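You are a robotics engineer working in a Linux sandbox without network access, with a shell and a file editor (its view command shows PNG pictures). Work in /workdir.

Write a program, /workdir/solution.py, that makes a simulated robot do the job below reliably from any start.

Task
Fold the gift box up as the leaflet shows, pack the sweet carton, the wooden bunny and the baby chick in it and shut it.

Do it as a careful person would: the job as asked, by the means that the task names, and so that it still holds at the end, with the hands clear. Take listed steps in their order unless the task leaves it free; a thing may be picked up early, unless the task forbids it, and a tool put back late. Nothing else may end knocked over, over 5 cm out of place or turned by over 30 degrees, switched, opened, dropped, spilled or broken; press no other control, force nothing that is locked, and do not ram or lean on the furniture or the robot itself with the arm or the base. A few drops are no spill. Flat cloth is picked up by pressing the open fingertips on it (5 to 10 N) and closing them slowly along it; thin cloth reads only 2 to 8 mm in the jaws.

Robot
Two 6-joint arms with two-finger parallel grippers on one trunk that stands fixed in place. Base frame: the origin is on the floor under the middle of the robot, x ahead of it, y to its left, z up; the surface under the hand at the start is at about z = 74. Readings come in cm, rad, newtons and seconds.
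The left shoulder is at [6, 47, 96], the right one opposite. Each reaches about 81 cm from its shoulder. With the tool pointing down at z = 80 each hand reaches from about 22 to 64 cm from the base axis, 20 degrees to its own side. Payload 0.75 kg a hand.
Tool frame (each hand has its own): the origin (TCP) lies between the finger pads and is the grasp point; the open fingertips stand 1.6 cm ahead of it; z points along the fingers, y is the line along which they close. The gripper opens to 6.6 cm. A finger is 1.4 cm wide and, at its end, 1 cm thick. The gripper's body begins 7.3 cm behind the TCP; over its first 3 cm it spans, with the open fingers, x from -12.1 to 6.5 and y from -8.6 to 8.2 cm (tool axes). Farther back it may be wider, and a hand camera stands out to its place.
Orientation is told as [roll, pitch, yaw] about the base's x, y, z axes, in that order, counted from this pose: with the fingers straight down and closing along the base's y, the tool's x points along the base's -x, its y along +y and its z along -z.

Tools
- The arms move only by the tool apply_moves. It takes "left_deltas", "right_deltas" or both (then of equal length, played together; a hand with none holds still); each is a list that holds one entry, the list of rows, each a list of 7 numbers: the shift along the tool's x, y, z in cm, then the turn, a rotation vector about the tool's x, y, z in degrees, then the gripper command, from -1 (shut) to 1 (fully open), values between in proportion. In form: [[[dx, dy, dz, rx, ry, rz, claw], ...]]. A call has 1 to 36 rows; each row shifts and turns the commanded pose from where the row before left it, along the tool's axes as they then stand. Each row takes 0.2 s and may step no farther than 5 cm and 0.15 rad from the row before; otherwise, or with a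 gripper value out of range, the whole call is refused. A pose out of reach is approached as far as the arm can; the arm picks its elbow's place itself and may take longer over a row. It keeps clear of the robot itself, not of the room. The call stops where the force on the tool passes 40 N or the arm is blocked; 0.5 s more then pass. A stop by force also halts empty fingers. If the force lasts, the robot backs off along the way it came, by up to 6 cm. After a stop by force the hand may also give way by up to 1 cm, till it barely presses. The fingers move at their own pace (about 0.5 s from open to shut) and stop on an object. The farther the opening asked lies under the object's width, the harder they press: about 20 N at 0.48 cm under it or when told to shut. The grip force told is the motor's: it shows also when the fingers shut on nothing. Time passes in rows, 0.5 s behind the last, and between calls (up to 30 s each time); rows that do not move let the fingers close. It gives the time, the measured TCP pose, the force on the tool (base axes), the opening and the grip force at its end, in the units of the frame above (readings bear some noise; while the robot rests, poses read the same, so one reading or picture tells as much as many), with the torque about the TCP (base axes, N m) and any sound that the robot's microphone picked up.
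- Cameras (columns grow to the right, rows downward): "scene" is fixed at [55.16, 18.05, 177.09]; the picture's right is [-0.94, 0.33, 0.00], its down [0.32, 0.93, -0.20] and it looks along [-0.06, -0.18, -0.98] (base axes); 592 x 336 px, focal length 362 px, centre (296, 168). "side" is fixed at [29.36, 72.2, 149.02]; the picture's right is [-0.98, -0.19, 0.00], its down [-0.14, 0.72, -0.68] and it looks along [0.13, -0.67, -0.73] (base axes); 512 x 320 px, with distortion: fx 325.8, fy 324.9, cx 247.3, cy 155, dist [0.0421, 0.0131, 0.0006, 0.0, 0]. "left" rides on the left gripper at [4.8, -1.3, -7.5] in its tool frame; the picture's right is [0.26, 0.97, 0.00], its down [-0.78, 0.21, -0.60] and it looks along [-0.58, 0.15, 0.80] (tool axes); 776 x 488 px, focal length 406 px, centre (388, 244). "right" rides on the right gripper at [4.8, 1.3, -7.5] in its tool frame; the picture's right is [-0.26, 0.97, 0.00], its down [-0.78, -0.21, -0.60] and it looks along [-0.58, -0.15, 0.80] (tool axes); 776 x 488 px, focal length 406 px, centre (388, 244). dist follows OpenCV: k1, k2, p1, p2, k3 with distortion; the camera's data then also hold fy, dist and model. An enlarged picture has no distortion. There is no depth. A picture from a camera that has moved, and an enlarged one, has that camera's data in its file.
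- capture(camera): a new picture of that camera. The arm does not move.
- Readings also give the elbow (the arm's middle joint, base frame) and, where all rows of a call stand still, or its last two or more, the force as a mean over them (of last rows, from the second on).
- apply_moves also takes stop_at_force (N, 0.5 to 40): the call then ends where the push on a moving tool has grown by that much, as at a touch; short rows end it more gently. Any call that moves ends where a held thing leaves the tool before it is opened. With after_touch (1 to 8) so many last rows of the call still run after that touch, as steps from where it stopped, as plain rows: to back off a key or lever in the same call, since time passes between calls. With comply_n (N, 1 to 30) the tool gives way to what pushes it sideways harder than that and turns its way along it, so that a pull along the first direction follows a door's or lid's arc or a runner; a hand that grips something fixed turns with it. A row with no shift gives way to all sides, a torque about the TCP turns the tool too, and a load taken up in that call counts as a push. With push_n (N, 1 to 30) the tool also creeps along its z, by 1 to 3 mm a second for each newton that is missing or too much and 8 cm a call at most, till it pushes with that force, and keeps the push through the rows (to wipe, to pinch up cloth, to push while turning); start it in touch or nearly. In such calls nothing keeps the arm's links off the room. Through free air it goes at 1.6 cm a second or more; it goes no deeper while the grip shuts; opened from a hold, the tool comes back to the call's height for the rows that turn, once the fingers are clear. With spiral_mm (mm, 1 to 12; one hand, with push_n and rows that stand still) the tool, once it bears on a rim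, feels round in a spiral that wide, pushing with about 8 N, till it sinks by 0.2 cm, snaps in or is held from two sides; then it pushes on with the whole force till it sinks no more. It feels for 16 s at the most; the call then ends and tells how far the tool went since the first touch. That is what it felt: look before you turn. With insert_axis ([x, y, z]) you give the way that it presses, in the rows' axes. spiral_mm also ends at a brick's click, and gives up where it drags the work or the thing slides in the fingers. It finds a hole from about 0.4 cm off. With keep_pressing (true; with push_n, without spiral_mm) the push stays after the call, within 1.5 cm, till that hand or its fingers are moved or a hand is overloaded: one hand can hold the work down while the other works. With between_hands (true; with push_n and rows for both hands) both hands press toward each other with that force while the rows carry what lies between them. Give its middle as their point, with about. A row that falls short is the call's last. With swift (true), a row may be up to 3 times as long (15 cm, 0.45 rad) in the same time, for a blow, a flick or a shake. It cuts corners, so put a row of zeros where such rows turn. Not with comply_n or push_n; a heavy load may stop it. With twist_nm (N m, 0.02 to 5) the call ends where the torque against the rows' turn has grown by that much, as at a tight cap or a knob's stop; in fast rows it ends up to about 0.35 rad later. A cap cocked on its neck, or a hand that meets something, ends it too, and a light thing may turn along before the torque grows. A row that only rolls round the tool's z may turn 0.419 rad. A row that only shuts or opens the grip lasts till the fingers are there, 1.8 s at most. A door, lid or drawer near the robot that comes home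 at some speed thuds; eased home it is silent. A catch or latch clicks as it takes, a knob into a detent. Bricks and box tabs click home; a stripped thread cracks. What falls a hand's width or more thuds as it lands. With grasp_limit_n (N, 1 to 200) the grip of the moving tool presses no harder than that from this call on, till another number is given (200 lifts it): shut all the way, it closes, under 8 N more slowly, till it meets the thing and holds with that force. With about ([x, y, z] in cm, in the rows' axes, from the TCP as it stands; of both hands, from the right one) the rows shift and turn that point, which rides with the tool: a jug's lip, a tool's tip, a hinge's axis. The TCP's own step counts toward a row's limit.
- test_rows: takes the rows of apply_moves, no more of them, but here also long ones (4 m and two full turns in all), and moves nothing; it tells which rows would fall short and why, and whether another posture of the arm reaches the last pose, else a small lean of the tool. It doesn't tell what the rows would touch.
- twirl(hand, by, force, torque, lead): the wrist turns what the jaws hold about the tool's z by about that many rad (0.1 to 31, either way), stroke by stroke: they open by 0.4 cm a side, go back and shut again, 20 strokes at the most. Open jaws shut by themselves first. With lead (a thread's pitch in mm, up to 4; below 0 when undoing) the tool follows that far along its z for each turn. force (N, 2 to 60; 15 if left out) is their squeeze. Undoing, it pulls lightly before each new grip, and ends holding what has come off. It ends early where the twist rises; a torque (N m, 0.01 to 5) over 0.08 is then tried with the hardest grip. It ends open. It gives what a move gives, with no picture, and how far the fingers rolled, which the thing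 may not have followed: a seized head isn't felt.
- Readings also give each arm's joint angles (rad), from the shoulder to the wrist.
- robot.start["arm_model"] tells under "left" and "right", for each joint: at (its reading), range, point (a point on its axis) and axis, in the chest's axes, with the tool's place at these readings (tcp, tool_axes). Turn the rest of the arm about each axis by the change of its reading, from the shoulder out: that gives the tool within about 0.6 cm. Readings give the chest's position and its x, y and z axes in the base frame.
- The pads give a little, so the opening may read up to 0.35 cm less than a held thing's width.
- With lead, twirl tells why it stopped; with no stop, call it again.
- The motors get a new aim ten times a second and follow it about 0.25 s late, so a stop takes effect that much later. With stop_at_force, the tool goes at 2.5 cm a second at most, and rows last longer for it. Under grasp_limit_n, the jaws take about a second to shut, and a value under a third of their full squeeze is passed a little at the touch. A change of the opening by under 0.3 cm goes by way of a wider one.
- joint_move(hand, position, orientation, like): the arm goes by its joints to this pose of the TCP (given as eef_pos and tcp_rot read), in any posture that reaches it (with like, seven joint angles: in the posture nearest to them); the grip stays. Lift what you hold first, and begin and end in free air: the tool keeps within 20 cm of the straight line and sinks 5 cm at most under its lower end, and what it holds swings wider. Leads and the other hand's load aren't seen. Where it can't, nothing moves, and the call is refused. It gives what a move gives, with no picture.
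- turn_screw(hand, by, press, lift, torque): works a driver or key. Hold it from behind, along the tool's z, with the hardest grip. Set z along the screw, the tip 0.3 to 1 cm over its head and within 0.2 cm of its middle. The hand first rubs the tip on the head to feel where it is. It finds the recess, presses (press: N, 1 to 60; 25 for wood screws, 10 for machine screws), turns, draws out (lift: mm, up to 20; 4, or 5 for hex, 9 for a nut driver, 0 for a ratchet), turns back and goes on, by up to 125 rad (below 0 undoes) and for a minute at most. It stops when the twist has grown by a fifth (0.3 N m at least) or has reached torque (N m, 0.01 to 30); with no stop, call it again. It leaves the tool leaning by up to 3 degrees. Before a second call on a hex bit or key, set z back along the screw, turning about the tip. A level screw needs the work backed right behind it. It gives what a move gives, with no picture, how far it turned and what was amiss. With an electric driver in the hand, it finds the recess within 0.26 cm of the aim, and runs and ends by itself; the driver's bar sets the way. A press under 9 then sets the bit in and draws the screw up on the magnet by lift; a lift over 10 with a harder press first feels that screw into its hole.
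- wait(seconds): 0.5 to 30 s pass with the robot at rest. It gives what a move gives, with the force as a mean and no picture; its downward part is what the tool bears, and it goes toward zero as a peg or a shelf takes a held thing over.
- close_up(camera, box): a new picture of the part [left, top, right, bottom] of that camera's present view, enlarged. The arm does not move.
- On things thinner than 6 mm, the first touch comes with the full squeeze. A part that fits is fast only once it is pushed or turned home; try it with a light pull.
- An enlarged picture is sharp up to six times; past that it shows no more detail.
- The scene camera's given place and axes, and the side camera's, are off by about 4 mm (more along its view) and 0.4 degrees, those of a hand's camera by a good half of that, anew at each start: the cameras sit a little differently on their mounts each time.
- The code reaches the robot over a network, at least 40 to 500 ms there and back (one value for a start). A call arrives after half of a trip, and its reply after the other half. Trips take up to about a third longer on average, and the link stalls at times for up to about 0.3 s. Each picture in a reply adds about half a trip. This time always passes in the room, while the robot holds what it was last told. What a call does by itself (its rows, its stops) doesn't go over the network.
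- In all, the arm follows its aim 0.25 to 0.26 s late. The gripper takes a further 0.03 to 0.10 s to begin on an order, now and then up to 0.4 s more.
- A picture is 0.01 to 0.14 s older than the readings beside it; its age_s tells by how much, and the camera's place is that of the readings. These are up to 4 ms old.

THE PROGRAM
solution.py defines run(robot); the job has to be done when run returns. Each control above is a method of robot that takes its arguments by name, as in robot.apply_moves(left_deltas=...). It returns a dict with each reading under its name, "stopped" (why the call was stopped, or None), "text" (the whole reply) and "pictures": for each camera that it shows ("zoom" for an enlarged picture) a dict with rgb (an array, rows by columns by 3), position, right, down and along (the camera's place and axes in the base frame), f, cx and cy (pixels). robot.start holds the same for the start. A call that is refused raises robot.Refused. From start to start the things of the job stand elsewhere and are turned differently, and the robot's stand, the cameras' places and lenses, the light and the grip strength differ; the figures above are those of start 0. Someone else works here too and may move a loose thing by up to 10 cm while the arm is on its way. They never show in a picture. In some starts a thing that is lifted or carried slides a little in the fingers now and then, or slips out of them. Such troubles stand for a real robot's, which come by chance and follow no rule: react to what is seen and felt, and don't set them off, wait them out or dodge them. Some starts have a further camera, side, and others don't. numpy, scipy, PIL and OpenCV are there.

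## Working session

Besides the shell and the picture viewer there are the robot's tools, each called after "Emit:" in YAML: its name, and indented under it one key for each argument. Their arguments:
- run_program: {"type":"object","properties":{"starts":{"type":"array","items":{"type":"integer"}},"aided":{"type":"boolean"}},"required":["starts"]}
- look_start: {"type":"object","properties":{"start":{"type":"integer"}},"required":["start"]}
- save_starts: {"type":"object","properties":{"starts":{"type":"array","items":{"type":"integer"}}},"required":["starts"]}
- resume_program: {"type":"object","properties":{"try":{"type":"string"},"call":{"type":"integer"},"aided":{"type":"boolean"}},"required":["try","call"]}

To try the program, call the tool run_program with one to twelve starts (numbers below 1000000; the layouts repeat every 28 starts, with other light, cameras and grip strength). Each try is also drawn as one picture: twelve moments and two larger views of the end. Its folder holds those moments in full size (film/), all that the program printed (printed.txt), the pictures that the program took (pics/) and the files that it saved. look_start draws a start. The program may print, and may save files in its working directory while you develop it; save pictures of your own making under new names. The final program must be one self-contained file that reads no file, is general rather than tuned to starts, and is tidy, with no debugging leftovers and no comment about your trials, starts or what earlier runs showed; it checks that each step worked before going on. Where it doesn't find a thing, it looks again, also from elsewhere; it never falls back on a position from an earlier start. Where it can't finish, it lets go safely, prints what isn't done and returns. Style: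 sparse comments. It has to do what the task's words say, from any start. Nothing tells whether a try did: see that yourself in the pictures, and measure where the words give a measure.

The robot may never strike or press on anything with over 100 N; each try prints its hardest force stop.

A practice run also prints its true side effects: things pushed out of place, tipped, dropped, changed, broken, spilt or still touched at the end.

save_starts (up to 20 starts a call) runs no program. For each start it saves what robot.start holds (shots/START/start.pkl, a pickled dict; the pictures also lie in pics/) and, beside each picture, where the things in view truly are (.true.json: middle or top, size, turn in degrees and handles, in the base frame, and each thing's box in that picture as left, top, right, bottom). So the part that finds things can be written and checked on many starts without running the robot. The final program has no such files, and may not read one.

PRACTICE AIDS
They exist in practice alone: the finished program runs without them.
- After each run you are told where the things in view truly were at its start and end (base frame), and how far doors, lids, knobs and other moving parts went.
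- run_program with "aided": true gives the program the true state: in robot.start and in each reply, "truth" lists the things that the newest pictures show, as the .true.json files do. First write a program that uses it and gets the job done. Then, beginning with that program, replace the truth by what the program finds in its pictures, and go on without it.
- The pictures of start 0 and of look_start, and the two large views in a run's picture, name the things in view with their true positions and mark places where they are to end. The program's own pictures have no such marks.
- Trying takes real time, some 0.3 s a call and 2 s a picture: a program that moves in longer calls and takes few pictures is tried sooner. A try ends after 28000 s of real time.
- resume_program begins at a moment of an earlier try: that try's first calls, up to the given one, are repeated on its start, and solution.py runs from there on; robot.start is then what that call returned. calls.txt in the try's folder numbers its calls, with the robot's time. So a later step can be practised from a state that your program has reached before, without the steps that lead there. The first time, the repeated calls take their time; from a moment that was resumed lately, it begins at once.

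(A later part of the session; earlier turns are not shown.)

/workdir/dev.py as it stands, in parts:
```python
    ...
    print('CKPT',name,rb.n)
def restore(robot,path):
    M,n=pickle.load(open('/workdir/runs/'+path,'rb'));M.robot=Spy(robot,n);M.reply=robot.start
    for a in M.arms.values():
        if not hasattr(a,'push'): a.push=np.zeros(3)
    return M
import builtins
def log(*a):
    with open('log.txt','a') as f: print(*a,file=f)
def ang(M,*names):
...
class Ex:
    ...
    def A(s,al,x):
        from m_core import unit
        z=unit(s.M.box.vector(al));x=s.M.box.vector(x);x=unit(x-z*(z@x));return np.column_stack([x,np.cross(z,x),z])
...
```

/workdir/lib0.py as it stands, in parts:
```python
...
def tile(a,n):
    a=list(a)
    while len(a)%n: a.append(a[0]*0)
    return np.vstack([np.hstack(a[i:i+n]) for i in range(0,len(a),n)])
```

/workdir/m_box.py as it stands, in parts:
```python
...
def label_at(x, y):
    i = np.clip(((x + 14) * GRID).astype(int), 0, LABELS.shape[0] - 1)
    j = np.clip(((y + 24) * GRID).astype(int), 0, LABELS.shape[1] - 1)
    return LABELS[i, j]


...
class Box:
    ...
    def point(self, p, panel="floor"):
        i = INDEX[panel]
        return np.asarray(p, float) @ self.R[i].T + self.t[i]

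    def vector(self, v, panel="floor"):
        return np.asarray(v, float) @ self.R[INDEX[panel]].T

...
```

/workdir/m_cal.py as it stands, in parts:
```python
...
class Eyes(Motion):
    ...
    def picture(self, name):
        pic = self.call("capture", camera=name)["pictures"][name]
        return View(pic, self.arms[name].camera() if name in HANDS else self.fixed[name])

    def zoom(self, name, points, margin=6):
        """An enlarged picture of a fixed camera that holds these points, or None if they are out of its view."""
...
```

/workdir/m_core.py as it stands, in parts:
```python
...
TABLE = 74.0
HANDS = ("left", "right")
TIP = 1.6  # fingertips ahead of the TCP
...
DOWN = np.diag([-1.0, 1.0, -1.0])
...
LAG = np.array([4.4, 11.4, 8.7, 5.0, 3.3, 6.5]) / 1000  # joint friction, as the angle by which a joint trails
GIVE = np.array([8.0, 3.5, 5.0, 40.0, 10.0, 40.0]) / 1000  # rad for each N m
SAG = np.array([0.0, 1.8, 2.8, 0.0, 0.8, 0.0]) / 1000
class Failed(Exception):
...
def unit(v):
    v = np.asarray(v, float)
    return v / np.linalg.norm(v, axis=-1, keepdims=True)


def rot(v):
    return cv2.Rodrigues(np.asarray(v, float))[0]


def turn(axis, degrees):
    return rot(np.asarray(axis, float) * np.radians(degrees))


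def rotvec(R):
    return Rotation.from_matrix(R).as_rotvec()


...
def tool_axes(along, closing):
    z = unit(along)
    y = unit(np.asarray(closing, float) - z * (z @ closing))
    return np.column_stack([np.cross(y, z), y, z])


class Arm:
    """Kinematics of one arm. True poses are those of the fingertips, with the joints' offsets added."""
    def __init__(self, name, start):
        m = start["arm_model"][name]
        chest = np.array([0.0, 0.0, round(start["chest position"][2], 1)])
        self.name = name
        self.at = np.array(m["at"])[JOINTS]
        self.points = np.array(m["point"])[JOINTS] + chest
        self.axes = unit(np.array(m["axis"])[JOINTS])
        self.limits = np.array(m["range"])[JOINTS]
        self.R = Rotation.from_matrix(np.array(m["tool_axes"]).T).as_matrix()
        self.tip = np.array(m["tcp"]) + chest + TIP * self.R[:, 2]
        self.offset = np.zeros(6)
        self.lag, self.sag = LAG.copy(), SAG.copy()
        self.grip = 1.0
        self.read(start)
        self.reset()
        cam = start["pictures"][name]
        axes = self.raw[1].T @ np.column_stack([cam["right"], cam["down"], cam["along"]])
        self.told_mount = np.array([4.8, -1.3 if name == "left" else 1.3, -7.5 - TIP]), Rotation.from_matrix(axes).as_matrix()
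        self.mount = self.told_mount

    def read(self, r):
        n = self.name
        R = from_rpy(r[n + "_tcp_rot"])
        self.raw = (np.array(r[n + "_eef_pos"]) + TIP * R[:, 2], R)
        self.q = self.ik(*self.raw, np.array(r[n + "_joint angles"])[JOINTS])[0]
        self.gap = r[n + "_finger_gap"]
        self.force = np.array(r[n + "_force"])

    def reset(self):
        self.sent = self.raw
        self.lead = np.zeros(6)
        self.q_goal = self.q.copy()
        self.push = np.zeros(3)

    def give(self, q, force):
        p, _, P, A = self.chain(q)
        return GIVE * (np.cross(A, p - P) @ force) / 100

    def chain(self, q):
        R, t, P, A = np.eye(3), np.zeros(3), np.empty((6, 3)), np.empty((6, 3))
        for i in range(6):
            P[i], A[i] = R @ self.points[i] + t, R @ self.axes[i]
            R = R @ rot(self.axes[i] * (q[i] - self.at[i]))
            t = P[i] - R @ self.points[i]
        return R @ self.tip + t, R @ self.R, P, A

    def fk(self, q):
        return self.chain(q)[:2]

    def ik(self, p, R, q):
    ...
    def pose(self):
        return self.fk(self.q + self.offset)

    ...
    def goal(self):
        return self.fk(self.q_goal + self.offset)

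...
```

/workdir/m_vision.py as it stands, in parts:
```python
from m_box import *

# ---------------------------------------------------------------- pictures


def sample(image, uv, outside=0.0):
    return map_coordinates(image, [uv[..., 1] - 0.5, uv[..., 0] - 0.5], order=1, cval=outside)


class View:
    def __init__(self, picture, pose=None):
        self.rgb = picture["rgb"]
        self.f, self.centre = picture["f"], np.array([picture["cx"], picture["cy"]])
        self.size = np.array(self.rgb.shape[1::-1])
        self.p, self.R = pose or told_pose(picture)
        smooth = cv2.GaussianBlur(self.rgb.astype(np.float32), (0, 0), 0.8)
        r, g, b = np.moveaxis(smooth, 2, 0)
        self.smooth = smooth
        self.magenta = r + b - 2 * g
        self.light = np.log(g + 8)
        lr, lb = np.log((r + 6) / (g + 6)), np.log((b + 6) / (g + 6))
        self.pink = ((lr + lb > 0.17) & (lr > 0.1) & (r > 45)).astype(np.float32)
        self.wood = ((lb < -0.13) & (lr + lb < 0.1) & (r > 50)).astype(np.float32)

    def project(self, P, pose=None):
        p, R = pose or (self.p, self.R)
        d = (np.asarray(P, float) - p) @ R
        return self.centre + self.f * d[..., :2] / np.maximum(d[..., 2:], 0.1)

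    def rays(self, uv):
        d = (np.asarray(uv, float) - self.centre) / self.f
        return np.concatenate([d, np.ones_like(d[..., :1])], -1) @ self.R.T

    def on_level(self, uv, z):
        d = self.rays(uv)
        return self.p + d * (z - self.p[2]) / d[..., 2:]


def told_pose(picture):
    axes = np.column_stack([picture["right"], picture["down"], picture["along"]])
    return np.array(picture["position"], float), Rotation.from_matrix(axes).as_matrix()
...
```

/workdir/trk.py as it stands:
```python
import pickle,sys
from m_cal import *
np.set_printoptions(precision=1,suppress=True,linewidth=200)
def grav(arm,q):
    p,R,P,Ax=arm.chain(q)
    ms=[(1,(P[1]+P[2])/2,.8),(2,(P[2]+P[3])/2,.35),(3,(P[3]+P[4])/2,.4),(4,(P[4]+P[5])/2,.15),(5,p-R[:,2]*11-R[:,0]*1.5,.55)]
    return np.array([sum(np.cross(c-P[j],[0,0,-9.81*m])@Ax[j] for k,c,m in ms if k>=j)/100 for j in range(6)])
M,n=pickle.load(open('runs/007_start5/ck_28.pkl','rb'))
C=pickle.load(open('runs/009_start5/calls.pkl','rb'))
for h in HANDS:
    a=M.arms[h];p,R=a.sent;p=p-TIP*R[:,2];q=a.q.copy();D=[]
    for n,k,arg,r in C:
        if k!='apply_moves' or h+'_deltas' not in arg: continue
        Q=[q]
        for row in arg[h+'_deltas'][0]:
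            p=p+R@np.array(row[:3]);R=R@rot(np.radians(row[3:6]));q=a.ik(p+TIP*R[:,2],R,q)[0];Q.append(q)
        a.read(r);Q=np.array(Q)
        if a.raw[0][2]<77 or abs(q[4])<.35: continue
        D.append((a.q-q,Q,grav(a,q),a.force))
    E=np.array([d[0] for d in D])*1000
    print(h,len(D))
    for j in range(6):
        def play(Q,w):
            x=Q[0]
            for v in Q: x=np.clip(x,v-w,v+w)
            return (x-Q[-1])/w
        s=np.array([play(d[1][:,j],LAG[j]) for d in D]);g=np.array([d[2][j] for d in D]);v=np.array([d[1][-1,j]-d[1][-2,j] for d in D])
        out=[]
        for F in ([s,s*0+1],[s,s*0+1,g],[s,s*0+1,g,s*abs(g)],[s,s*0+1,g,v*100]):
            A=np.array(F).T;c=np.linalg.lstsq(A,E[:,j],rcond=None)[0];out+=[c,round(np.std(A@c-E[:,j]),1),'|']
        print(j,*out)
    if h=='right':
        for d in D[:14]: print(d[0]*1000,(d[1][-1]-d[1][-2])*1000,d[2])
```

```bash
cd /workdir && python - <<'E'
s=open('m_core.py').read()
s=s.replace("[8.0, 3.5, 5.0, 40.0, 10.0, 40.0]","[12.0, 3.5, 5.0, 40.0, 9.0, 40.0]")
s=s.replace("""        self.grip = 1.0
""","""        self.doubt = np.tile(np.diag([0.002, 0.005]) ** 2, (6, 1, 1))
        self.grip = 1.0
""")
s=s.replace("""    def give(self""","""    def learn(self, travel):
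        \"\"\"Corrects each joint's lag and sag by where a move through free air has left it.\"\"\"
        miss = np.clip(self.q - self.q_goal, -0.015, 0.015)
        for j in range(6) if abs(self.q[4]) > 0.35 else (0, 1, 2, 4):
            self.doubt[j, 1, 1] += (0.004 * min(travel, 1.0)) ** 2
            h = np.array([-self.lead[j] / self.lag[j], 1.0])
            gain = self.doubt[j] @ h / (h @ self.doubt[j] @ h + 0.002 ** 2)
            self.lag[j] = max(self.lag[j] + gain[0] * miss[j], 0.001)
            self.sag[j] += gain[1] * miss[j]
            self.doubt[j] -= np.outer(gain, h @ self.doubt[j])

    def give(self""")
open('m_core.py','w').write(s)
open('m_room.py','w').write('''from m_box import *

# ---------------------------------------------------------------- clearance
PLATFORM_EDGE, PLATFORM_TOP = 17.0, 83.0


def gap_of(grip):
    return 3.3 * (grip + 1)


def grip_of(gap):
    return gap / 3.3 - 1


def hand_blocks(grip):
    """The gripper as blocks in the frame of its fingertips: middles and half sizes. The first two are the tips."""
    g = gap_of(grip) / 2
    fingers = [(0.7, 1.0, 0, 2.5), (1.5, 1.6, 2.5, 4.5), (2.3, 2.5, 4.5, 7), (2.9, 2.5, 7, 9)]
    spans = [(-w, w, *sorted((s * g, s * (g + t))), near, far) for w, t, near, far in fingers for s in (1, -1)]
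    spans += [(-3, 3, -8.6, 8.6, 8.9, 12), (3, 6.5, -3, 3, 8.5, 11.5), (-12.3, -3, -2.8, 2.8, 10.5, 16), (-3.2, 3.2, -3.5, 3.5, 12, 24)]
    spans = np.array(spans).reshape(-1, 3, 2) * [[1], [1], [-1]]
    return spans.mean(2), np.abs(spans[:, :, 1] - spans[:, :, 0]) / 2


def block_points(middle, half, step):
    grid = np.stack(np.meshgrid(*[np.linspace(-1, 1, 2 + int(2 * h / step)) for h in half]), -1).reshape(-1, 3)
    return middle + grid[np.abs(grid).max(1) == 1] * half


def panel_points():
    x, y = (a.ravel() for a in np.meshgrid(np.arange(-11, 28, 1.0), np.arange(-21.5, 22, 1.0)))
    label = label_at(x, y)
    return np.r_[label[label >= 0], EDGE_PANEL], np.r_[np.c_[x, y, 0 * x][label >= 0], EDGE_AT]


SPOT_PANEL, SPOT_AT = panel_points()
PLATFORM = np.array([(PLATFORM_EDGE, y, PLATFORM_TOP) for y in np.arange(-70, 70, 1.0)])


def box_cloud(box, skip=()):
    k = ~np.isin(SPOT_PANEL, [INDEX[name] for name in skip])
    return np.einsum("nij,nj->ni", box.R[SPOT_PANEL[k]], SPOT_AT[k]) + box.t[SPOT_PANEL[k]]


def arm_cloud(arm, q, grip):
    p, R, P, _ = arm.chain(q)
    hand = np.concatenate([block_points(m, h, 1.5) for m, h in zip(*hand_blocks(grip))]) @ R.T + p
    along = unit(P[4] - P[2])
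    frame = tool_axes(along, np.cross(along, Z))
    return np.r_[hand, block_points(0, np.array([3, 3.5, 16]), 2.5) @ frame.T + (P[2] + P[4]) / 2]


def clearance(arm, q, grip, cloud, first=0):
    """How near the arm comes to these points, the table and the platform; from that block of the hand on."""
    p, R, P, _ = arm.chain(q)
    middle, half = (a[first:] for a in hand_blocks(grip))
    cloud = np.r_[cloud, PLATFORM]
    local = (cloud - p) @ R
    d = np.abs(local[np.linalg.norm(local + 11 * Z, axis=1) < 18, None] - middle) - half
    near = (np.linalg.norm(np.maximum(d, 0), axis=2) + np.minimum(d.max(2), 0)).min(initial=5.0)
    extent, centre = half @ np.abs(R.T), middle @ R.T + p
    low = centre - extent
    near = min(near, low[:, 2].min() - TABLE, np.maximum(low[:, 0] - PLATFORM_EDGE, low[:, 2] - PLATFORM_TOP).min())
    link = P[4] - P[2]
    t = np.clip((cloud - P[2]) @ link / (link @ link), 0, 1)
    return min(near, np.linalg.norm(cloud - P[2] - t[:, None] * link, axis=1).min() - 4.0)
''')
open('m_motion.py','w').write('''from m_room import *

# ---------------------------------------------------------------- motion
OTHER = {"left": "right", "right": "left"}
SIDE = {"left": 1, "right": -1}


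def way(p=None, R=None, grip=None, push=(0, 0, 0), speed=None):
    """A waypoint: the fingertips' place, the tool's axes, the grip, the force that the tool is to exert, and cm/s."""
    return p, R, grip, np.asarray(push, float), speed


def park_pose(h):
    return np.array([30, SIDE[h] * 48, 100.0]), turn(Z, -SIDE[h] * 20) @ DOWN


class Motion:
    def __init__(self, robot):
        self.robot = robot
        self.arms = {h: Arm(h, robot.start) for h in HANDS}
        self.reply = robot.start
        self.box = None
        self.things = np.zeros((0, 3))

    def call(self, name, **args):
        r = self.reply = getattr(self.robot, name)(**args)
        if "left_eef_pos" in r:
            for arm in self.arms.values():
                arm.read(r)
        return r

    def steps(self, arm, points, start=None):
        """Cuts waypoints into one step (true joint angles, grip, force) for each row."""
        q, grip, push = start or (arm.q_goal + arm.offset, arm.grip, arm.push)
        a = (*arm.fk(q), grip, push, 15)
        out = []
        for w in points:
            b = [old if new is None else new for old, new in zip(a, way(*w))]
            v = rotvec(b[1] @ a[1].T)
            n = max(1, int(np.ceil(max(np.linalg.norm(b[0] - a[0]) / (0.2 * b[4]), np.linalg.norm(v) / 0.1) - 1e-3)))
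            for t in np.arange(1, n + 1) / n:
                q, miss = arm.ik(a[0] + (b[0] - a[0]) * t, rot(v * t) @ a[1], q)
                if miss > 0.05:
                    raise Failed(f"the {arm.name} hand can't reach {np.round(b[0], 1)}")
                out.append((q, a[2] + (b[2] - a[2]) * t, a[3] + (b[3] - a[3]) * t))
            a = b
        return out

    def rows(self, arm, steps):
        rows, states = [], []
        q0, (p0, R0), lead = arm.q_goal, arm.sent, arm.lead
        for q, grip, push in steps:
            q = q - arm.offset
            lead = np.clip(lead + 2 * (q - q0), -arm.lag, arm.lag)
            p, R = arm.fk(q + lead - arm.sag + arm.give(q, push))
            shift = R0.T @ (p - TIP * R[:, 2] - p0 + TIP * R0[:, 2])
            rows.append([*map(float, shift), *map(float, np.degrees(rotvec(R0.T @ R))), float(np.clip(grip, -1, 1))])
            q0, p0, R0 = q, p, R
            states.append((q, lead, (p, R), grip, push))
        return rows, states

    def play(self, plans, **args):
        """Gives why the move stopped, or None."""
        n = max(map(len, plans.values()))
        plans = {h: self.rows(self.arms[h], s + s[-1:] * (n - len(s))) for h, s in plans.items()}
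        for i in range(0, n, 36):
            r = self.call("apply_moves", **{h + "_deltas": [rows[i:i + 36]] for h, (rows, _) in plans.items()}, **args)
            for h, (_, states) in plans.items():
                arm = self.arms[h]
                arm.q_goal, arm.lead, arm.sent, arm.grip, arm.push = states[min(i + 36, n) - 1]
            if r["stopped"]:
                for arm in self.arms.values():
                    arm.reset()
                return r["stopped"]
        return None

    def move(self, h, *points, **args):
        return self.play({h: self.steps(self.arms[h], points)}, **args)

    def obstacles(self, h, box=None, skip=()):
        other = self.arms[OTHER[h]]
        clouds = [self.things, arm_cloud(other, other.q_goal + other.offset, other.grip)]
        return np.concatenate(clouds + ([box_cloud(box or self.box, skip)] if self.box else []))

    def posture(self, arm, p, R):
        """Joint angles for this pose with the forearm least rolled, or None."""
        v = p - 21 * R[:, 2] - arm.points[1]
        seed = np.array([arm.at[0] + arm.axes[0, 2] * (np.arctan2(v[1], v[0]) - np.arctan2(*(arm.points[4] - arm.points[1])[1::-1])), 0.2, 1.4, 0, 1.0, 0])
        seed[5] = (rotvec(arm.fk(seed)[1].T @ R)[2] * np.sign(arm.axes[5] @ arm.R[:, 2])).clip(-2.8, 2.8)
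        q, miss = arm.ik(p, R, seed)
        return q if miss < 0.01 else None

    def swing(self, arm, q0, q1, grip):
        """Steps from one posture to another, by the joints."""
        t = np.linspace(0, 1, 30)
        poses = [arm.fk(q0 + (q1 - q0) * s) for s in t]
        cost = np.cumsum([0] + [max(np.linalg.norm(b[0] - a[0]) / 4.0, np.linalg.norm(rotvec(b[1] @ a[1].T)) / 0.12, np.abs(q1 - q0).max() / 29 / 0.2)
                                for a, b in zip(poses, poses[1:])]) + 1e-6 * t
        marks = np.r_[np.linspace(0, cost[-1], 2 + int(cost[-1]))[1:-1], np.maximum(cost[-1] - np.array([0.35, 0.08]), cost[-1] * 0.6), cost[-1]]
        return [(q0 + (q1 - q0) * s, grip, np.zeros(3)) for s in np.interp(np.sort(marks), cost, t)]

    def route(self, h, p, R, grip):
        """Steps through free air to that pose, by the first of some detours that keeps clear of everything."""
        arm = self.arms[h]
        cloud = self.obstacles(h)
        q0, q1 = arm.q_goal + arm.offset, self.posture(arm, p, R)
        if q1 is None:
            raise Failed(f"the {h} hand can't reach {np.round(p, 1)}")
        ends = [(q0, *arm.fk(q0)), (q1, p, R)]
        room = [min(clearance(arm, q, grip, cloud), 2.0) - 0.1 for q, _, _ in ends]
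        out = SIDE[h] * Y
        detours = [(0, 0, 0), (0, 0, 6), (6, 0, 0), (5, 0, 8), (10, 0, 0), (0, 10, 6), (5, 0, 16), (6, 14, 12), (6, 22, 16)]
        best = (-np.inf, None)
        for back, aside, up in detours:
            vias = [arm.ik(e - back * A[:, 2] + aside * out + up * Z, A, q)[0] for q, e, A in ends] if back + aside + up else []
            path = [q0, *vias, q1]
            legs = [self.swing(arm, a, b, grip) for a, b in zip(path, path[1:])]
            steps = [s for leg in legs[:-1] for s in leg[:-3] + leg[-1:]] + legs[-1]
            margin = np.inf
            for q, _, _ in steps:
                tip = arm.fk(q)[0]
                need = min(2.0, *(r + 0.25 * np.linalg.norm(tip - e[1]) for r, e in zip(room, ends)))
                margin = min(margin, clearance(arm, q, grip, cloud) - need)
            if margin > best[0]:
                best = (margin, steps)
            if margin > 0:
                break
        if best[0] < -1.2:
            raise Failed(f"the {h} hand has no free way to {np.round(p, 1)}")
        return best[1]

    def travel(self, h, p, R, grip=None):
        arm = self.arms[h]
        q0 = arm.q_goal
        stopped = self.play({h: self.route(h, p, R, arm.grip if grip is None else grip)})
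        if stopped:
            raise Failed(f"the {h} hand was stopped on its way")
        arm.learn(np.abs(arm.q_goal - q0).max())

    def park(self, h):
        self.travel(h, *park_pose(h))
''')
s=open('dev.py').read()
s=s.replace("a.push=np.zeros(3)\n","a.push=np.zeros(3)\n        if not hasattr(a,'doubt'): a.doubt=np.tile(np.diag([0.002, 0.005]) ** 2, (6, 1, 1))\n    if not hasattr(M,'things'): M.things=np.zeros((0,3))\n    if cls: M.__class__=cls\n").replace("def restore(robot,path)","def restore(robot,path,cls=None)")
s+='''
def tkey(n): return 'gift box '+{'front':'front wall','back':'back wall','tuck':'tuck flap'}.get(n,n.replace('outer','outer wall').replace('inner','inner wall').replace('top','wall top').replace('wing','lid wing'))
def true_box(M):
    from m_box import Box,NAMES
    T=M.robot.truth;b=T['gift box'];yaw=b['yaw']+90
    return Box([*b['centre'][:2],yaw]+[T[tkey(n)]['now'] if tkey(n) in T else 0 for n in NAMES[1:]])
def short(M):
    T=M.robot.truth;g=lambda n:f"{T[tkey(n)]['now']:.0f}" if tkey(n) in T else '?'
    b=T.get('gift box',{})
    return f"F{g('front')} B{g('back')} L{g('lid')} T{g('tuck')} "+' '.join(h[0]+':e'+g(h+' front ear')+','+g(h+' back ear')+' s'+g(h+' outer')+','+g(h+' top')+','+g(h+' inner')+' w'+g(h+' wing') for h in('left','right'))+f" {b.get('centre')} {b.get('yaw',0)+90:.0f} t{b.get('tilt')}"
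'''
open('dev.py','w').write(s)
open('m_task.py','w').write('''from m_cal import *
from dev import *


def polar(angle):
    return np.cos(np.radians(angle)), np.sin(np.radians(angle))


class Folder(Eyes):
    def st(self, tag, h=None):
        o = []
        if h:
            a = self.arms[h]
            o = [self.box.local(a.pose[0]) + [0, 0, .1], 'e', a.pose[0] - a.goal[0], a.force.round(0), 'q4 %.1f' % a.q[4]]
        log(self.robot.n, tag, *o, short(self), (self.reply.get('stopped') or '')[:90])

    def look(self):
        self.picture('scene'); self.picture('side')
        self.box = true_box(self)

    def shot(self, *cams):
        for c in cams or ('side',):
            self.zoom(c, self.box.point([[x, y, z] for x in (-10, 12) for y in (-15, 15) for z in (0, 12)]))

    def at(self, h, x, y, z):
        """A place by the box, with y toward that hand's side and z from the table."""
        return self.box.point([x, SIDE[h] * y, z - CARD / 2])

    def along(self, h, x, y, z):
        return self.box.vector([x, SIDE[h] * y, z])

    def stance(self, h, ahead, out, camera):
        """Tool axes that lean toward the lid and to the hand's own side, its camera turned inward from the lid; degrees."""
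        z = -unit(self.along(h, np.tan(np.radians(ahead)), np.tan(np.radians(out)), 1))
        c, s = polar(camera)
        return tool_axes(z, np.cross(self.along(h, c, -s, 0), z))

    def hold(self, h, x, y, R, force):
        rise = 0.7 * abs(R[2, 0]) + 1.0 * abs(R[2, 1])
        self.travel(h, self.at(h, x, y, CARD + rise + 1.2), R, -1)
        self.move(h, way(self.at(h, x, y, CARD + rise), speed=4), way(push=-force / 2 * Z), way(push=-force * Z))
        self.st('hold', h)

    def unhold(self, h):
        self.move(h, way(), way(self.arms[h].goal[0] + 1.5 * Z, speed=6))

    def catch_edge(self, h, edge, inward, R):
        """Sets the shut fingertips on the table beside an edge. Gives their offset from the edge when they bear on it."""
        offset = -inward * (0.7 * abs(R[:, 0] @ inward) + 1.0 * abs(R[:, 1] @ inward)) + Z * (0.7 * abs(R[2, 0]) + 1.0 * abs(R[2, 1]))
        offset += inward * np.clip(R[:, 2] @ inward, -1, 0) * 0
        spot = edge + offset - 0.35 * inward
        self.travel(h, spot + 1.2 * Z, R, -1)
        self.st('above', h)
        self.move(h, way(spot, speed=3), way(push=-4 * Z), way(edge + offset, push=4 * inward - 2 * Z), way(push=4 * inward))
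        self.st('caught', h)
        return offset

    def lift_back(self, h):
        g = OTHER[h]
        self.hold(g, 3.5, 2, self.stance(g, -22, 20, 30), 20)
        inward = self.along(h, 0, -1, 0)
        R = self.stance(h, -5, -6, 0)
        offset = self.catch_edge(h, self.at(h, 23.8, 7.84, 0), inward, R)
        def arc(angles, speed):
            return [way(self.at(h, WIDE + 18.45 * c, 7.84, 18.45 * s) + offset, push=4 * inward, speed=speed) for c, s in map(polar, angles)]
        self.move(h, *arc((0.5, 1, 2, 3, 5), 2)); self.st('5', h)
        self.move(h, *arc((10, 15, 20, 25), 6)); self.st('25', h)
        self.move(h, *arc((30, 35, 40, 45), 6)); self.st('45', h)
        self.call('wait', seconds=4); self.shot()
        self.move(h, way(), way(self.arms[h].goal[0] - 3 * inward + Z, speed=5)); self.st('off', h)
''')
E
sed -i 's/^SIDE = .*$//' m_cal.py
cat > solution.py <<'E'
import sys; sys.path.insert(0,'/workdir')
from m_task import *
@wrap
def run(robot,H):
    M=H['M']=restore(robot,'007_start5/ck_28.pkl',Folder)
    M.look()
    M.lift_back('left')
E
cat > fake.py <<'E'
"""offline dry run of solution.py: ideal robot, checks reach / row limits"""
import sys,pickle,os,importlib.util,numpy as np
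sys.path.insert(0,'/workdir');os.makedirs('/tmp/fk',exist_ok=True);os.chdir('/tmp/fk');open('log.txt','w')
import m_task,dev,m_motion
from m_task import *
def call(self,name,**a):
    self.robot.n+=1;self.reply={'stopped':None}
    for k,v in a.items():
        if k.endswith('_deltas'):
            r=np.array(v[0]);assert np.linalg.norm(r[:,:3],axis=1).max()<5 and np.radians(np.linalg.norm(r[:,3:6],axis=1).max())<.15,r
    T[0]+=a.get('seconds',.7)+.2*max([len(v[0]) for k,v in a.items() if k.endswith('_deltas')]+[0])
    return self.reply
T=[0];op=Motion.play
def play(self,plans,**a):
    op(self,plans,**a)
    for h,s in plans.items():
        arm=self.arms[h];arm.q=arm.q_goal.copy();o=self.arms[OTHER[h]]
        oc=arm_cloud(o,o.q_goal+o.offset,o.grip)
        c=min(clearance(arm,q,g,oc,2) for q,g,_ in s);Q=np.array([q for q,_,_ in s])
        print(self.robot.n,h[0],len(s),'clr %.1f'%c,'q4 %.2f..%.2f'%(Q[:,4].min(),Q[:,4].max()),'dq %.2f'%np.abs(np.diff(Q,axis=0)).max(initial=0),arm.q.round(1),self.box.local(arm.goal[0]).round(1))
Motion.call=call;Motion.play=play
for n in('look','shot','picture','st'): setattr(Folder,n,lambda *a,**k:None)
class R: start={};Refused=Exception
spec=importlib.util.spec_from_file_location('s','/workdir/solution.py');m=importlib.util.module_from_spec(spec);spec.loader.exec_module(m);m.run(R());print('time',T)
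E
python fake.py
```

```text
29 r 21 clr 3.2 q4 0.55..1.36 dq 0.09 [ 1.1  0.9  1.2 -0.2  0.6  0.7] [ 3.5 -2.   1.7]
30 r 4 clr 2.0 q4 0.52..0.53 dq 0.01 [ 1.1  0.9  1.2 -0.2  0.5  0.7] [ 3.5 -2.   0.5]
31 l 17 clr 3.5 q4 1.37..1.43 dq 0.12 [ 0.6  1.2  0.6 -0.2  1.4  0.7] [23.8  9.2  1.3]
32 l 5 clr 2.3 q4 1.35..1.37 dq 0.03 [ 0.6  1.2  0.6 -0.2  1.4  0.7] [23.8  8.8  0.1]
33 l 6 clr 2.5 q4 1.37..1.39 dq 0.01 [ 0.6  1.2  0.6 -0.2  1.4  0.7] [23.7  8.8  1.7]
34 l 8 clr 4.8 q4 1.40..1.43 dq 0.02 [ 0.6  1.   0.7 -0.2  1.4  0.7] [22.1  8.8  7.9]
35 l 8 clr 5.0 q4 1.43..1.43 dq 0.03 [ 0.6  0.8  0.9 -0.2  1.4  0.7] [18.4  8.8 13.1]
37 l 5 clr 5.0 q4 1.38..1.43 dq 0.04 [ 0.6  0.7  1.1 -0.2  1.4  0.7] [18.4 11.8 14.1]
CKPT end 37
time [24.4]
```

Emit:
resume_program:
  try: "007_start5"
  call: 28
  aided: true

```text
start 5: the program ran to its end; ended at 86 s after 12 calls; force stops 0; side effects: gift box is still touched; picture: runs/015_start5/film.png
truly, at the start (base frame, cm): gift box middle [34.9, 8.1, 74.1], turned -87.0 degrees; sweet carton middle [54.2, -16.2, 75.5], turned -12.0 degrees; gift box inside top [35.3, 8.1, 74.2], turned -87.0 degrees; wooden bunny middle [52.9, -24.3, 75.3], turned -102.0 degrees; baby chick middle [50.8, -32.0, 76.1], turned -12.0 degrees; gift box right inner wall middle [35.8, -10.4, 74.1], turned to 0.0 degrees (shut 90.0, open 0.0); gift box right wall top middle [35.6, -7.2, 74.1], turned to 0.0 degrees (shut 90.0, open 0.0); gift box right outer wall middle [35.5, -4.0, 74.1], turned to -0.0 degrees (shut 90.0, open 0.0); gift tray middle [52.5, -24.0, 74.5], turned -12.0 degrees; gift box right back ear middle [43.6, -2.7, 74.1], turned to 0.0 degrees (shut 90.0, open 0.0); gift box right front ear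 middle [27.2, -3.5, 74.1], turned to -0.0 degrees (shut 90.0, open 0.0); gift box front wall middle [26.6, 7.7, 74.1], turned to 0.0 degrees (shut 90.0, open 0.0); gift box right lid wing middle [52.1, -1.6, 74.1], turned to 0.0 degrees (shut 90.0, open 0.0); gift box left front ear middle [26.2, 18.9, 74.1], turned to -0.0 degrees (shut 90.0, open 0.0); gift box left outer wall middle [34.3, 20.2, 74.1], turned to -0.0 degrees (shut 90.0, open 0.0); gift box back wall middle [43.2, 8.5, 74.1], turned to -0.0 degrees (shut 90.0, open 0.0)
truly, at the end (base frame, cm): gift box middle [34.9, 8.1, 74.1], turned -87.0 degrees; sweet carton middle [54.2, -16.2, 75.5], turned -12.0 degrees; gift box inside top [35.3, 8.1, 74.2], turned -87.0 degrees; wooden bunny middle [52.9, -24.3, 75.3], turned -102.0 degrees; baby chick middle [50.8, -32.0, 76.1], turned -12.0 degrees; gift box back wall middle [43.2, 8.5, 74.1], turned to 0.0 degrees (shut 90.0, open 0.0); gift box right back ear middle [43.6, -2.7, 74.1], turned to 0.0 degrees (shut 90.0, open 0.0); gift box right outer wall middle [35.4, -4.0, 74.1], turned to 0.0 degrees (shut 90.0, open 0.0); gift box front wall middle [26.6, 7.7, 74.1], turned to -0.0 degrees (shut 90.0, open 0.0); gift box right wall top middle [35.6, -7.2, 74.1], turned to -0.0 degrees (shut 90.0, open 0.0); gift box lid middle [51.5, 8.9, 74.1], turned to 0.2 degrees (shut 90.0, open 0.0); gift box left back ear middle [42.6, 19.6, 74.1], turned to 0.0 degrees (shut 90.0, open 0.0); gift box right front ear middle [27.2, -3.5, 74.1], turned to 0.0 degrees (shut 90.0, open 0.0); gift box left outer wall middle [34.3, 20.2, 74.1], turned to 0.0 degrees (shut 90.0, open 0.0); gift box left lid wing middle [51.1, 19.3, 74.1], turned to -0.0 degrees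 (shut 90.0, open 0.0); gift box right lid wing middle [52.1, -1.6, 74.1], turned to 0.0 degrees (shut 90.0, open 0.0)
truly, parts that move: gift box right inner wall turns from 90 (shut) to 0 (open) degrees: 0 at the start, 0 to 0 on the way, -0 at the end; gift box right wall top turns from 90 (shut) to 0 (open) degrees: 0 at the start, 0 to 0 on the way, -0 at the end; gift box right outer wall turns from 90 (shut) to 0 (open) degrees: -0 at the start, -0 to -0 on the way, 0 at the end; gift box right back ear turns from 90 (shut) to 0 (open) degrees: 0 at the start, 0 to 0 on the way, 0 at the end; gift box right front ear turns from 90 (shut) to 0 (open) degrees: -0 at the start, -0 to -0 on the way, 0 at the end; gift box front wall turns from 90 (shut) to 0 (open) degrees: 0 at the start, 0 to 0 on the way, -0 at the end; gift box right lid wing turns from 90 (shut) to 0 (open) degrees: 0 at the start, 0 to 0 on the way, 0 at the end; gift box left front ear turns from 90 (shut) to 0 (open) degrees: -0 at the start, -0 to -0 on the way, -0 at the end
CKPT end 40
```

```bash
cd /workdir && cat > lg <<'E'
#!/bin/bash
d=$(ls -d /workdir/runs/* | tail -1); n=$(basename $d | cut -c1-3)
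for r in /workdir/runs/${n}_*; do echo $r; cat $r/log.txt | cut -c1-${1:-220}; done; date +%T
E
chmod +x lg; ./lg
```

```text
/workdir/runs/015_start5
32 hold [ 3.63 -1.9   0.73] e [0.12 0.11 0.1 ] [ 2. -0. 20.] q4 0.5 F-0 B0 L-0 T? l:e-0,0 s0,0,0 w? r:e0,0 s0,-0,-0 w0 [34.9, 8.1, 74.1] 3 t0 
33 above [23.89  8.79  1.13] e [ 0.11 -0.39 -0.24] [-6.  5.  1.] q4 1.4 F-0 B0 L-0 T-0 l:e-0,0 s0,0,0 w-0 r:e0,0 s0,-0,-0 w0 [34.9, 8.1, 74.1] 3 t0 
34 caught [23.98  8.41  0.38] e [ 0.2  -0.42  0.21] [-6.  8.  2.] q4 1.4 F-0 B0 L-0 T-1 l:e-0,0 s0,0,0 w-0 r:e0,0 s0,-0,-0 w0 [34.9, 8.1, 74.1] 3 t0 
35 5 [22.51  7.05  1.34] e [-1.12 -1.86 -0.43] [-2.  1. -2.] q4 1.4 F-0 B0 L0 T-1 l:e-0,0 s0,0,0 w-0 r:e0,0 s0,-0,-0 w0 [34.9, 8.1, 74.1] 3 t0 
36 25 [21.24  7.13  7.62] e [-0.74 -1.76 -0.34] [ 8. -5. -1.] q4 1.4 F-0 B0 L0 T-1 l:e-0,0 s0,0,0 w-0 r:e0,0 s0,-0,-0 w0 [34.9, 8.1, 74.1] 3 t0 
37 45 [17.66  7.31 13.01] e [-0.65 -1.56 -0.2 ] [ 6. -5. -0.] q4 1.4 F-0 B0 L0 T-1 l:e-0,0 s0,0,0 w-0 r:e0,0 s0,-0,-0 w0 [34.9, 8.1, 74.1] 3 t0 
40 off [18.53 11.79 13.96] e [ 0.14 -0.04 -0.25] [ 7. -3. -1.] q4 1.4 F-0 B0 L0 T-1 l:e-0,0 s0,0,0 w-0 r:e0,0 s0,-0,-0 w0 [34.9, 8.1, 74.1] 3 t0 
09:57:44
```

```bash
cd /workdir && python - <<'E'
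s=open('m_motion.py').read()
s=s.replace("lead + 2 * (q - q0)","lead + 5 * (q - q0)")
s=s.replace('''    def park(self''','''    def settle(self, h, within=0.15):
        arm = self.arms[h]
        for _ in range(3):
            if np.linalg.norm(arm.pose[0] - arm.goal[0]) < within:
                break
            q, arm.q_goal = arm.q_goal + arm.offset, arm.q.copy()
            self.play({h: [(q, arm.grip, np.zeros(3))]})
            arm.learn(0.7)

    def park(self''')
open('m_motion.py','w').write(s)
s=open('m_task.py').read()
a=s.index("    def catch_edge");b=s.index("    def lift_back")
s=s[:a]+'''    def catch_edge(self, h, edge, inward, R):
        """Sets the shut fingertips on the table beside an edge. Gives their offset from the edge when they bear on it."""
        arm = self.arms[h]
        offset = -inward * (0.7 * abs(R[:, 0] @ inward) + 1.0 * abs(R[:, 1] @ inward)) + Z * (0.7 * abs(R[2, 0]) + 1.0 * abs(R[2, 1]))
        spot = edge + offset - 0.6 * inward
        self.travel(h, spot + 1.0 * Z, R, -1)
        self.st('above', h)
        self.settle(h)
        self.st('settled', h)
        self.move(h, way(spot, speed=3), way(push=-5 * Z))
        self.st('down', h)
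        offset[2] = arm.pose[0][2] - TABLE
        self.move(h, way(edge + offset, push=4 * inward - 1.5 * Z, speed=1.5), way(push=4 * inward))
        self.st('caught', h)
        return offset

'''+s[b:]
open('m_task.py','w').write(s)
E
python fake.py | tail -1
```

```text
time [25.3]
```

Emit:
resume_program:
  try: "007_start5"
  call: 28
  aided: true

```text
start 5: the program ran to its end; ended at 90 s after 16 calls; force stops 0; side effects: gift box is still touched; picture: runs/016_start5/film.png
truly, at the start (base frame, cm): gift box middle [34.9, 8.1, 74.1], turned -87.0 degrees; sweet carton middle [54.2, -16.2, 75.5], turned -12.0 degrees; gift box inside top [35.3, 8.1, 74.2], turned -87.0 degrees; wooden bunny middle [52.9, -24.3, 75.3], turned -102.0 degrees; baby chick middle [50.8, -32.0, 76.1], turned -12.0 degrees; gift box right inner wall middle [35.8, -10.4, 74.1], turned to 0.0 degrees (shut 90.0, open 0.0); gift box right wall top middle [35.6, -7.2, 74.1], turned to 0.0 degrees (shut 90.0, open 0.0); gift box right outer wall middle [35.5, -4.0, 74.1], turned to -0.0 degrees (shut 90.0, open 0.0); gift tray middle [52.5, -24.0, 74.5], turned -12.0 degrees; gift box right back ear middle [43.6, -2.7, 74.1], turned to 0.0 degrees (shut 90.0, open 0.0); gift box right front ear middle [27.2, -3.5, 74.1], turned to -0.0 degrees (shut 90.0, open 0.0); gift box front wall middle [26.6, 7.7, 74.1], turned to 0.0 degrees (shut 90.0, open 0.0); gift box right lid wing middle [52.1, -1.6, 74.1], turned to 0.0 degrees (shut 90.0, open 0.0); gift box left front ear middle [26.2, 18.9, 74.1], turned to -0.0 degrees (shut 90.0, open 0.0); gift box left outer wall middle [34.3, 20.2, 74.1], turned to -0.0 degrees (shut 90.0, open 0.0);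 gift box back wall middle [43.2, 8.5, 74.1], turned to -0.0 degrees (shut 90.0, open 0.0)
truly, at the end (base frame, cm): gift box middle [35.0, 8.1, 74.1], turned -88.0 degrees; sweet carton middle [54.2, -16.2, 75.5], turned -12.0 degrees; gift box inside top [35.4, 8.1, 74.2], turned -88.0 degrees; wooden bunny middle [52.9, -24.3, 75.3], turned -102.0 degrees; baby chick middle [50.8, -32.0, 76.1], turned -12.0 degrees; gift box back wall middle [43.2, 8.4, 74.7], turned to 11.6 degrees (shut 90.0, open 0.0); gift box right back ear middle [43.4, -2.8, 74.7], turned to 0.0 degrees (shut 90.0, open 0.0); gift box right outer wall middle [35.4, -4.0, 74.1], turned to 0.0 degrees (shut 90.0, open 0.0); gift box front wall middle [26.6, 7.8, 74.1], turned to -0.0 degrees (shut 90.0, open 0.0); gift box lid middle [51.3, 8.6, 76.2], turned to -2.2 degrees (shut 90.0, open 0.0); gift box right wall top middle [35.5, -7.2, 74.1], turned to -0.0 degrees (shut 90.0, open 0.0); gift box left lid wing middle [51.1, 19.1, 76.2], turned to -0.0 degrees (shut 90.0, open 0.0); gift box left back ear middle [42.7, 19.5, 74.7], turned to 0.0 degrees (shut 90.0, open 0.0); gift box right front ear middle [27.1, -3.4, 74.1], turned to 0.0 degrees (shut 90.0, open 0.0); gift box left outer wall middle [34.6, 20.2, 74.1], turned to 0.0 degrees (shut 90.0, open 0.0); gift box right lid wing middle [51.8, -1.9, 76.2], turned to -0.0 degrees (shut 90.0, open 0.0)
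truly, parts that move: gift box right inner wall turns from 90 (shut) to 0 (open) degrees: 0 at the start, 0 to 0 on the way, -0 at the end; gift box right wall top turns from 90 (shut) to 0 (open) degrees: 0 at the start, 0 to 0 on the way, -0 at the end; gift box right outer wall turns from 90 (shut) to 0 (open) degrees: -0 at the start, -0 to -0 on the way, 0 at the end; gift box right back ear turns from 90 (shut) to 0 (open) degrees: 0 at the start, 0 to 0 on the way, 0 at the end; gift box right front ear turns from 90 (shut) to 0 (open) degrees: -0 at the start, -0 to -0 on the way, 0 at the end; gift box front wall turns from 90 (shut) to 0 (open) degrees: 0 at the start, 0 to 0 on the way, -0 at the end; gift box right lid wing turns from 90 (shut) to 0 (open) degrees: 0 at the start, 0 to 0 on the way, -0 at the end; gift box left front ear turns from 90 (shut) to 0 (open) degrees: -0 at the start, -0 to -0 on the way, -0 at the end
CKPT end 44
```

```bash
cd /workdir && ./lg 100
```

```text
/workdir/runs/016_start5
32 hold [ 3.62 -1.87  0.74] e [0.12 0.14 0.1 ] [ 2.  1. 20.] q4 0.5 F-0 B0 L-0 T? l:e-0,0 s0,0,0 w? 
33 above [23.89  9.04  0.85] e [ 0.11 -0.4  -0.31] [-6.  5.  1.] q4 1.4 F-0 B0 L-0 T-0 l:e-0,0 s0,0,
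36 settled [23.76  9.43  1.24] e [-0.04 -0.01  0.08] [ 5. -3. -2.] q4 1.3 F-0 B0 L-0 T-0 l:e-0,0 s0,
37 down [23.71  9.5   0.28] e [-0.09  0.05  0.11] [-2.  1. 10.] q4 1.3 F-0 B0 L-0 T-0 l:e-0,0 s0,0,0
38 caught [23.59  8.22  0.37] e [-0.18 -0.63  0.09] [-1.  3. -0.] q4 1.4 F-0 B0 L-0 T-0 l:e-0,0 s0,0
39 5 [23.47  8.18  1.91] e [-0.23 -0.68  0.02] [ 8. -2. -2.] q4 1.4 F-0 B4 L2 T-1 l:e-0,0 s0,0,0 w-0
40 25 [21.56  8.19  7.98] e [-0.47 -0.68 -0.09] [ 8. -3. -2.] q4 1.4 F-0 B18 L11 T-0 l:e-0,0 s0,0,0 
41 45 [18.04  8.16 13.05] e [-0.32 -0.7  -0.27] [ 7. -3. -2.] q4 1.4 F-0 B37 L11 T-0 l:e-0,0 s0,0,0 
44 off [18.43 11.98 14.47] e [0.02 0.14 0.15] [ 7. -4. -1.] q4 1.4 F-0 B12 L-2 T-0 l:e-0,0 s0,0,0 w-
10:00:22
```

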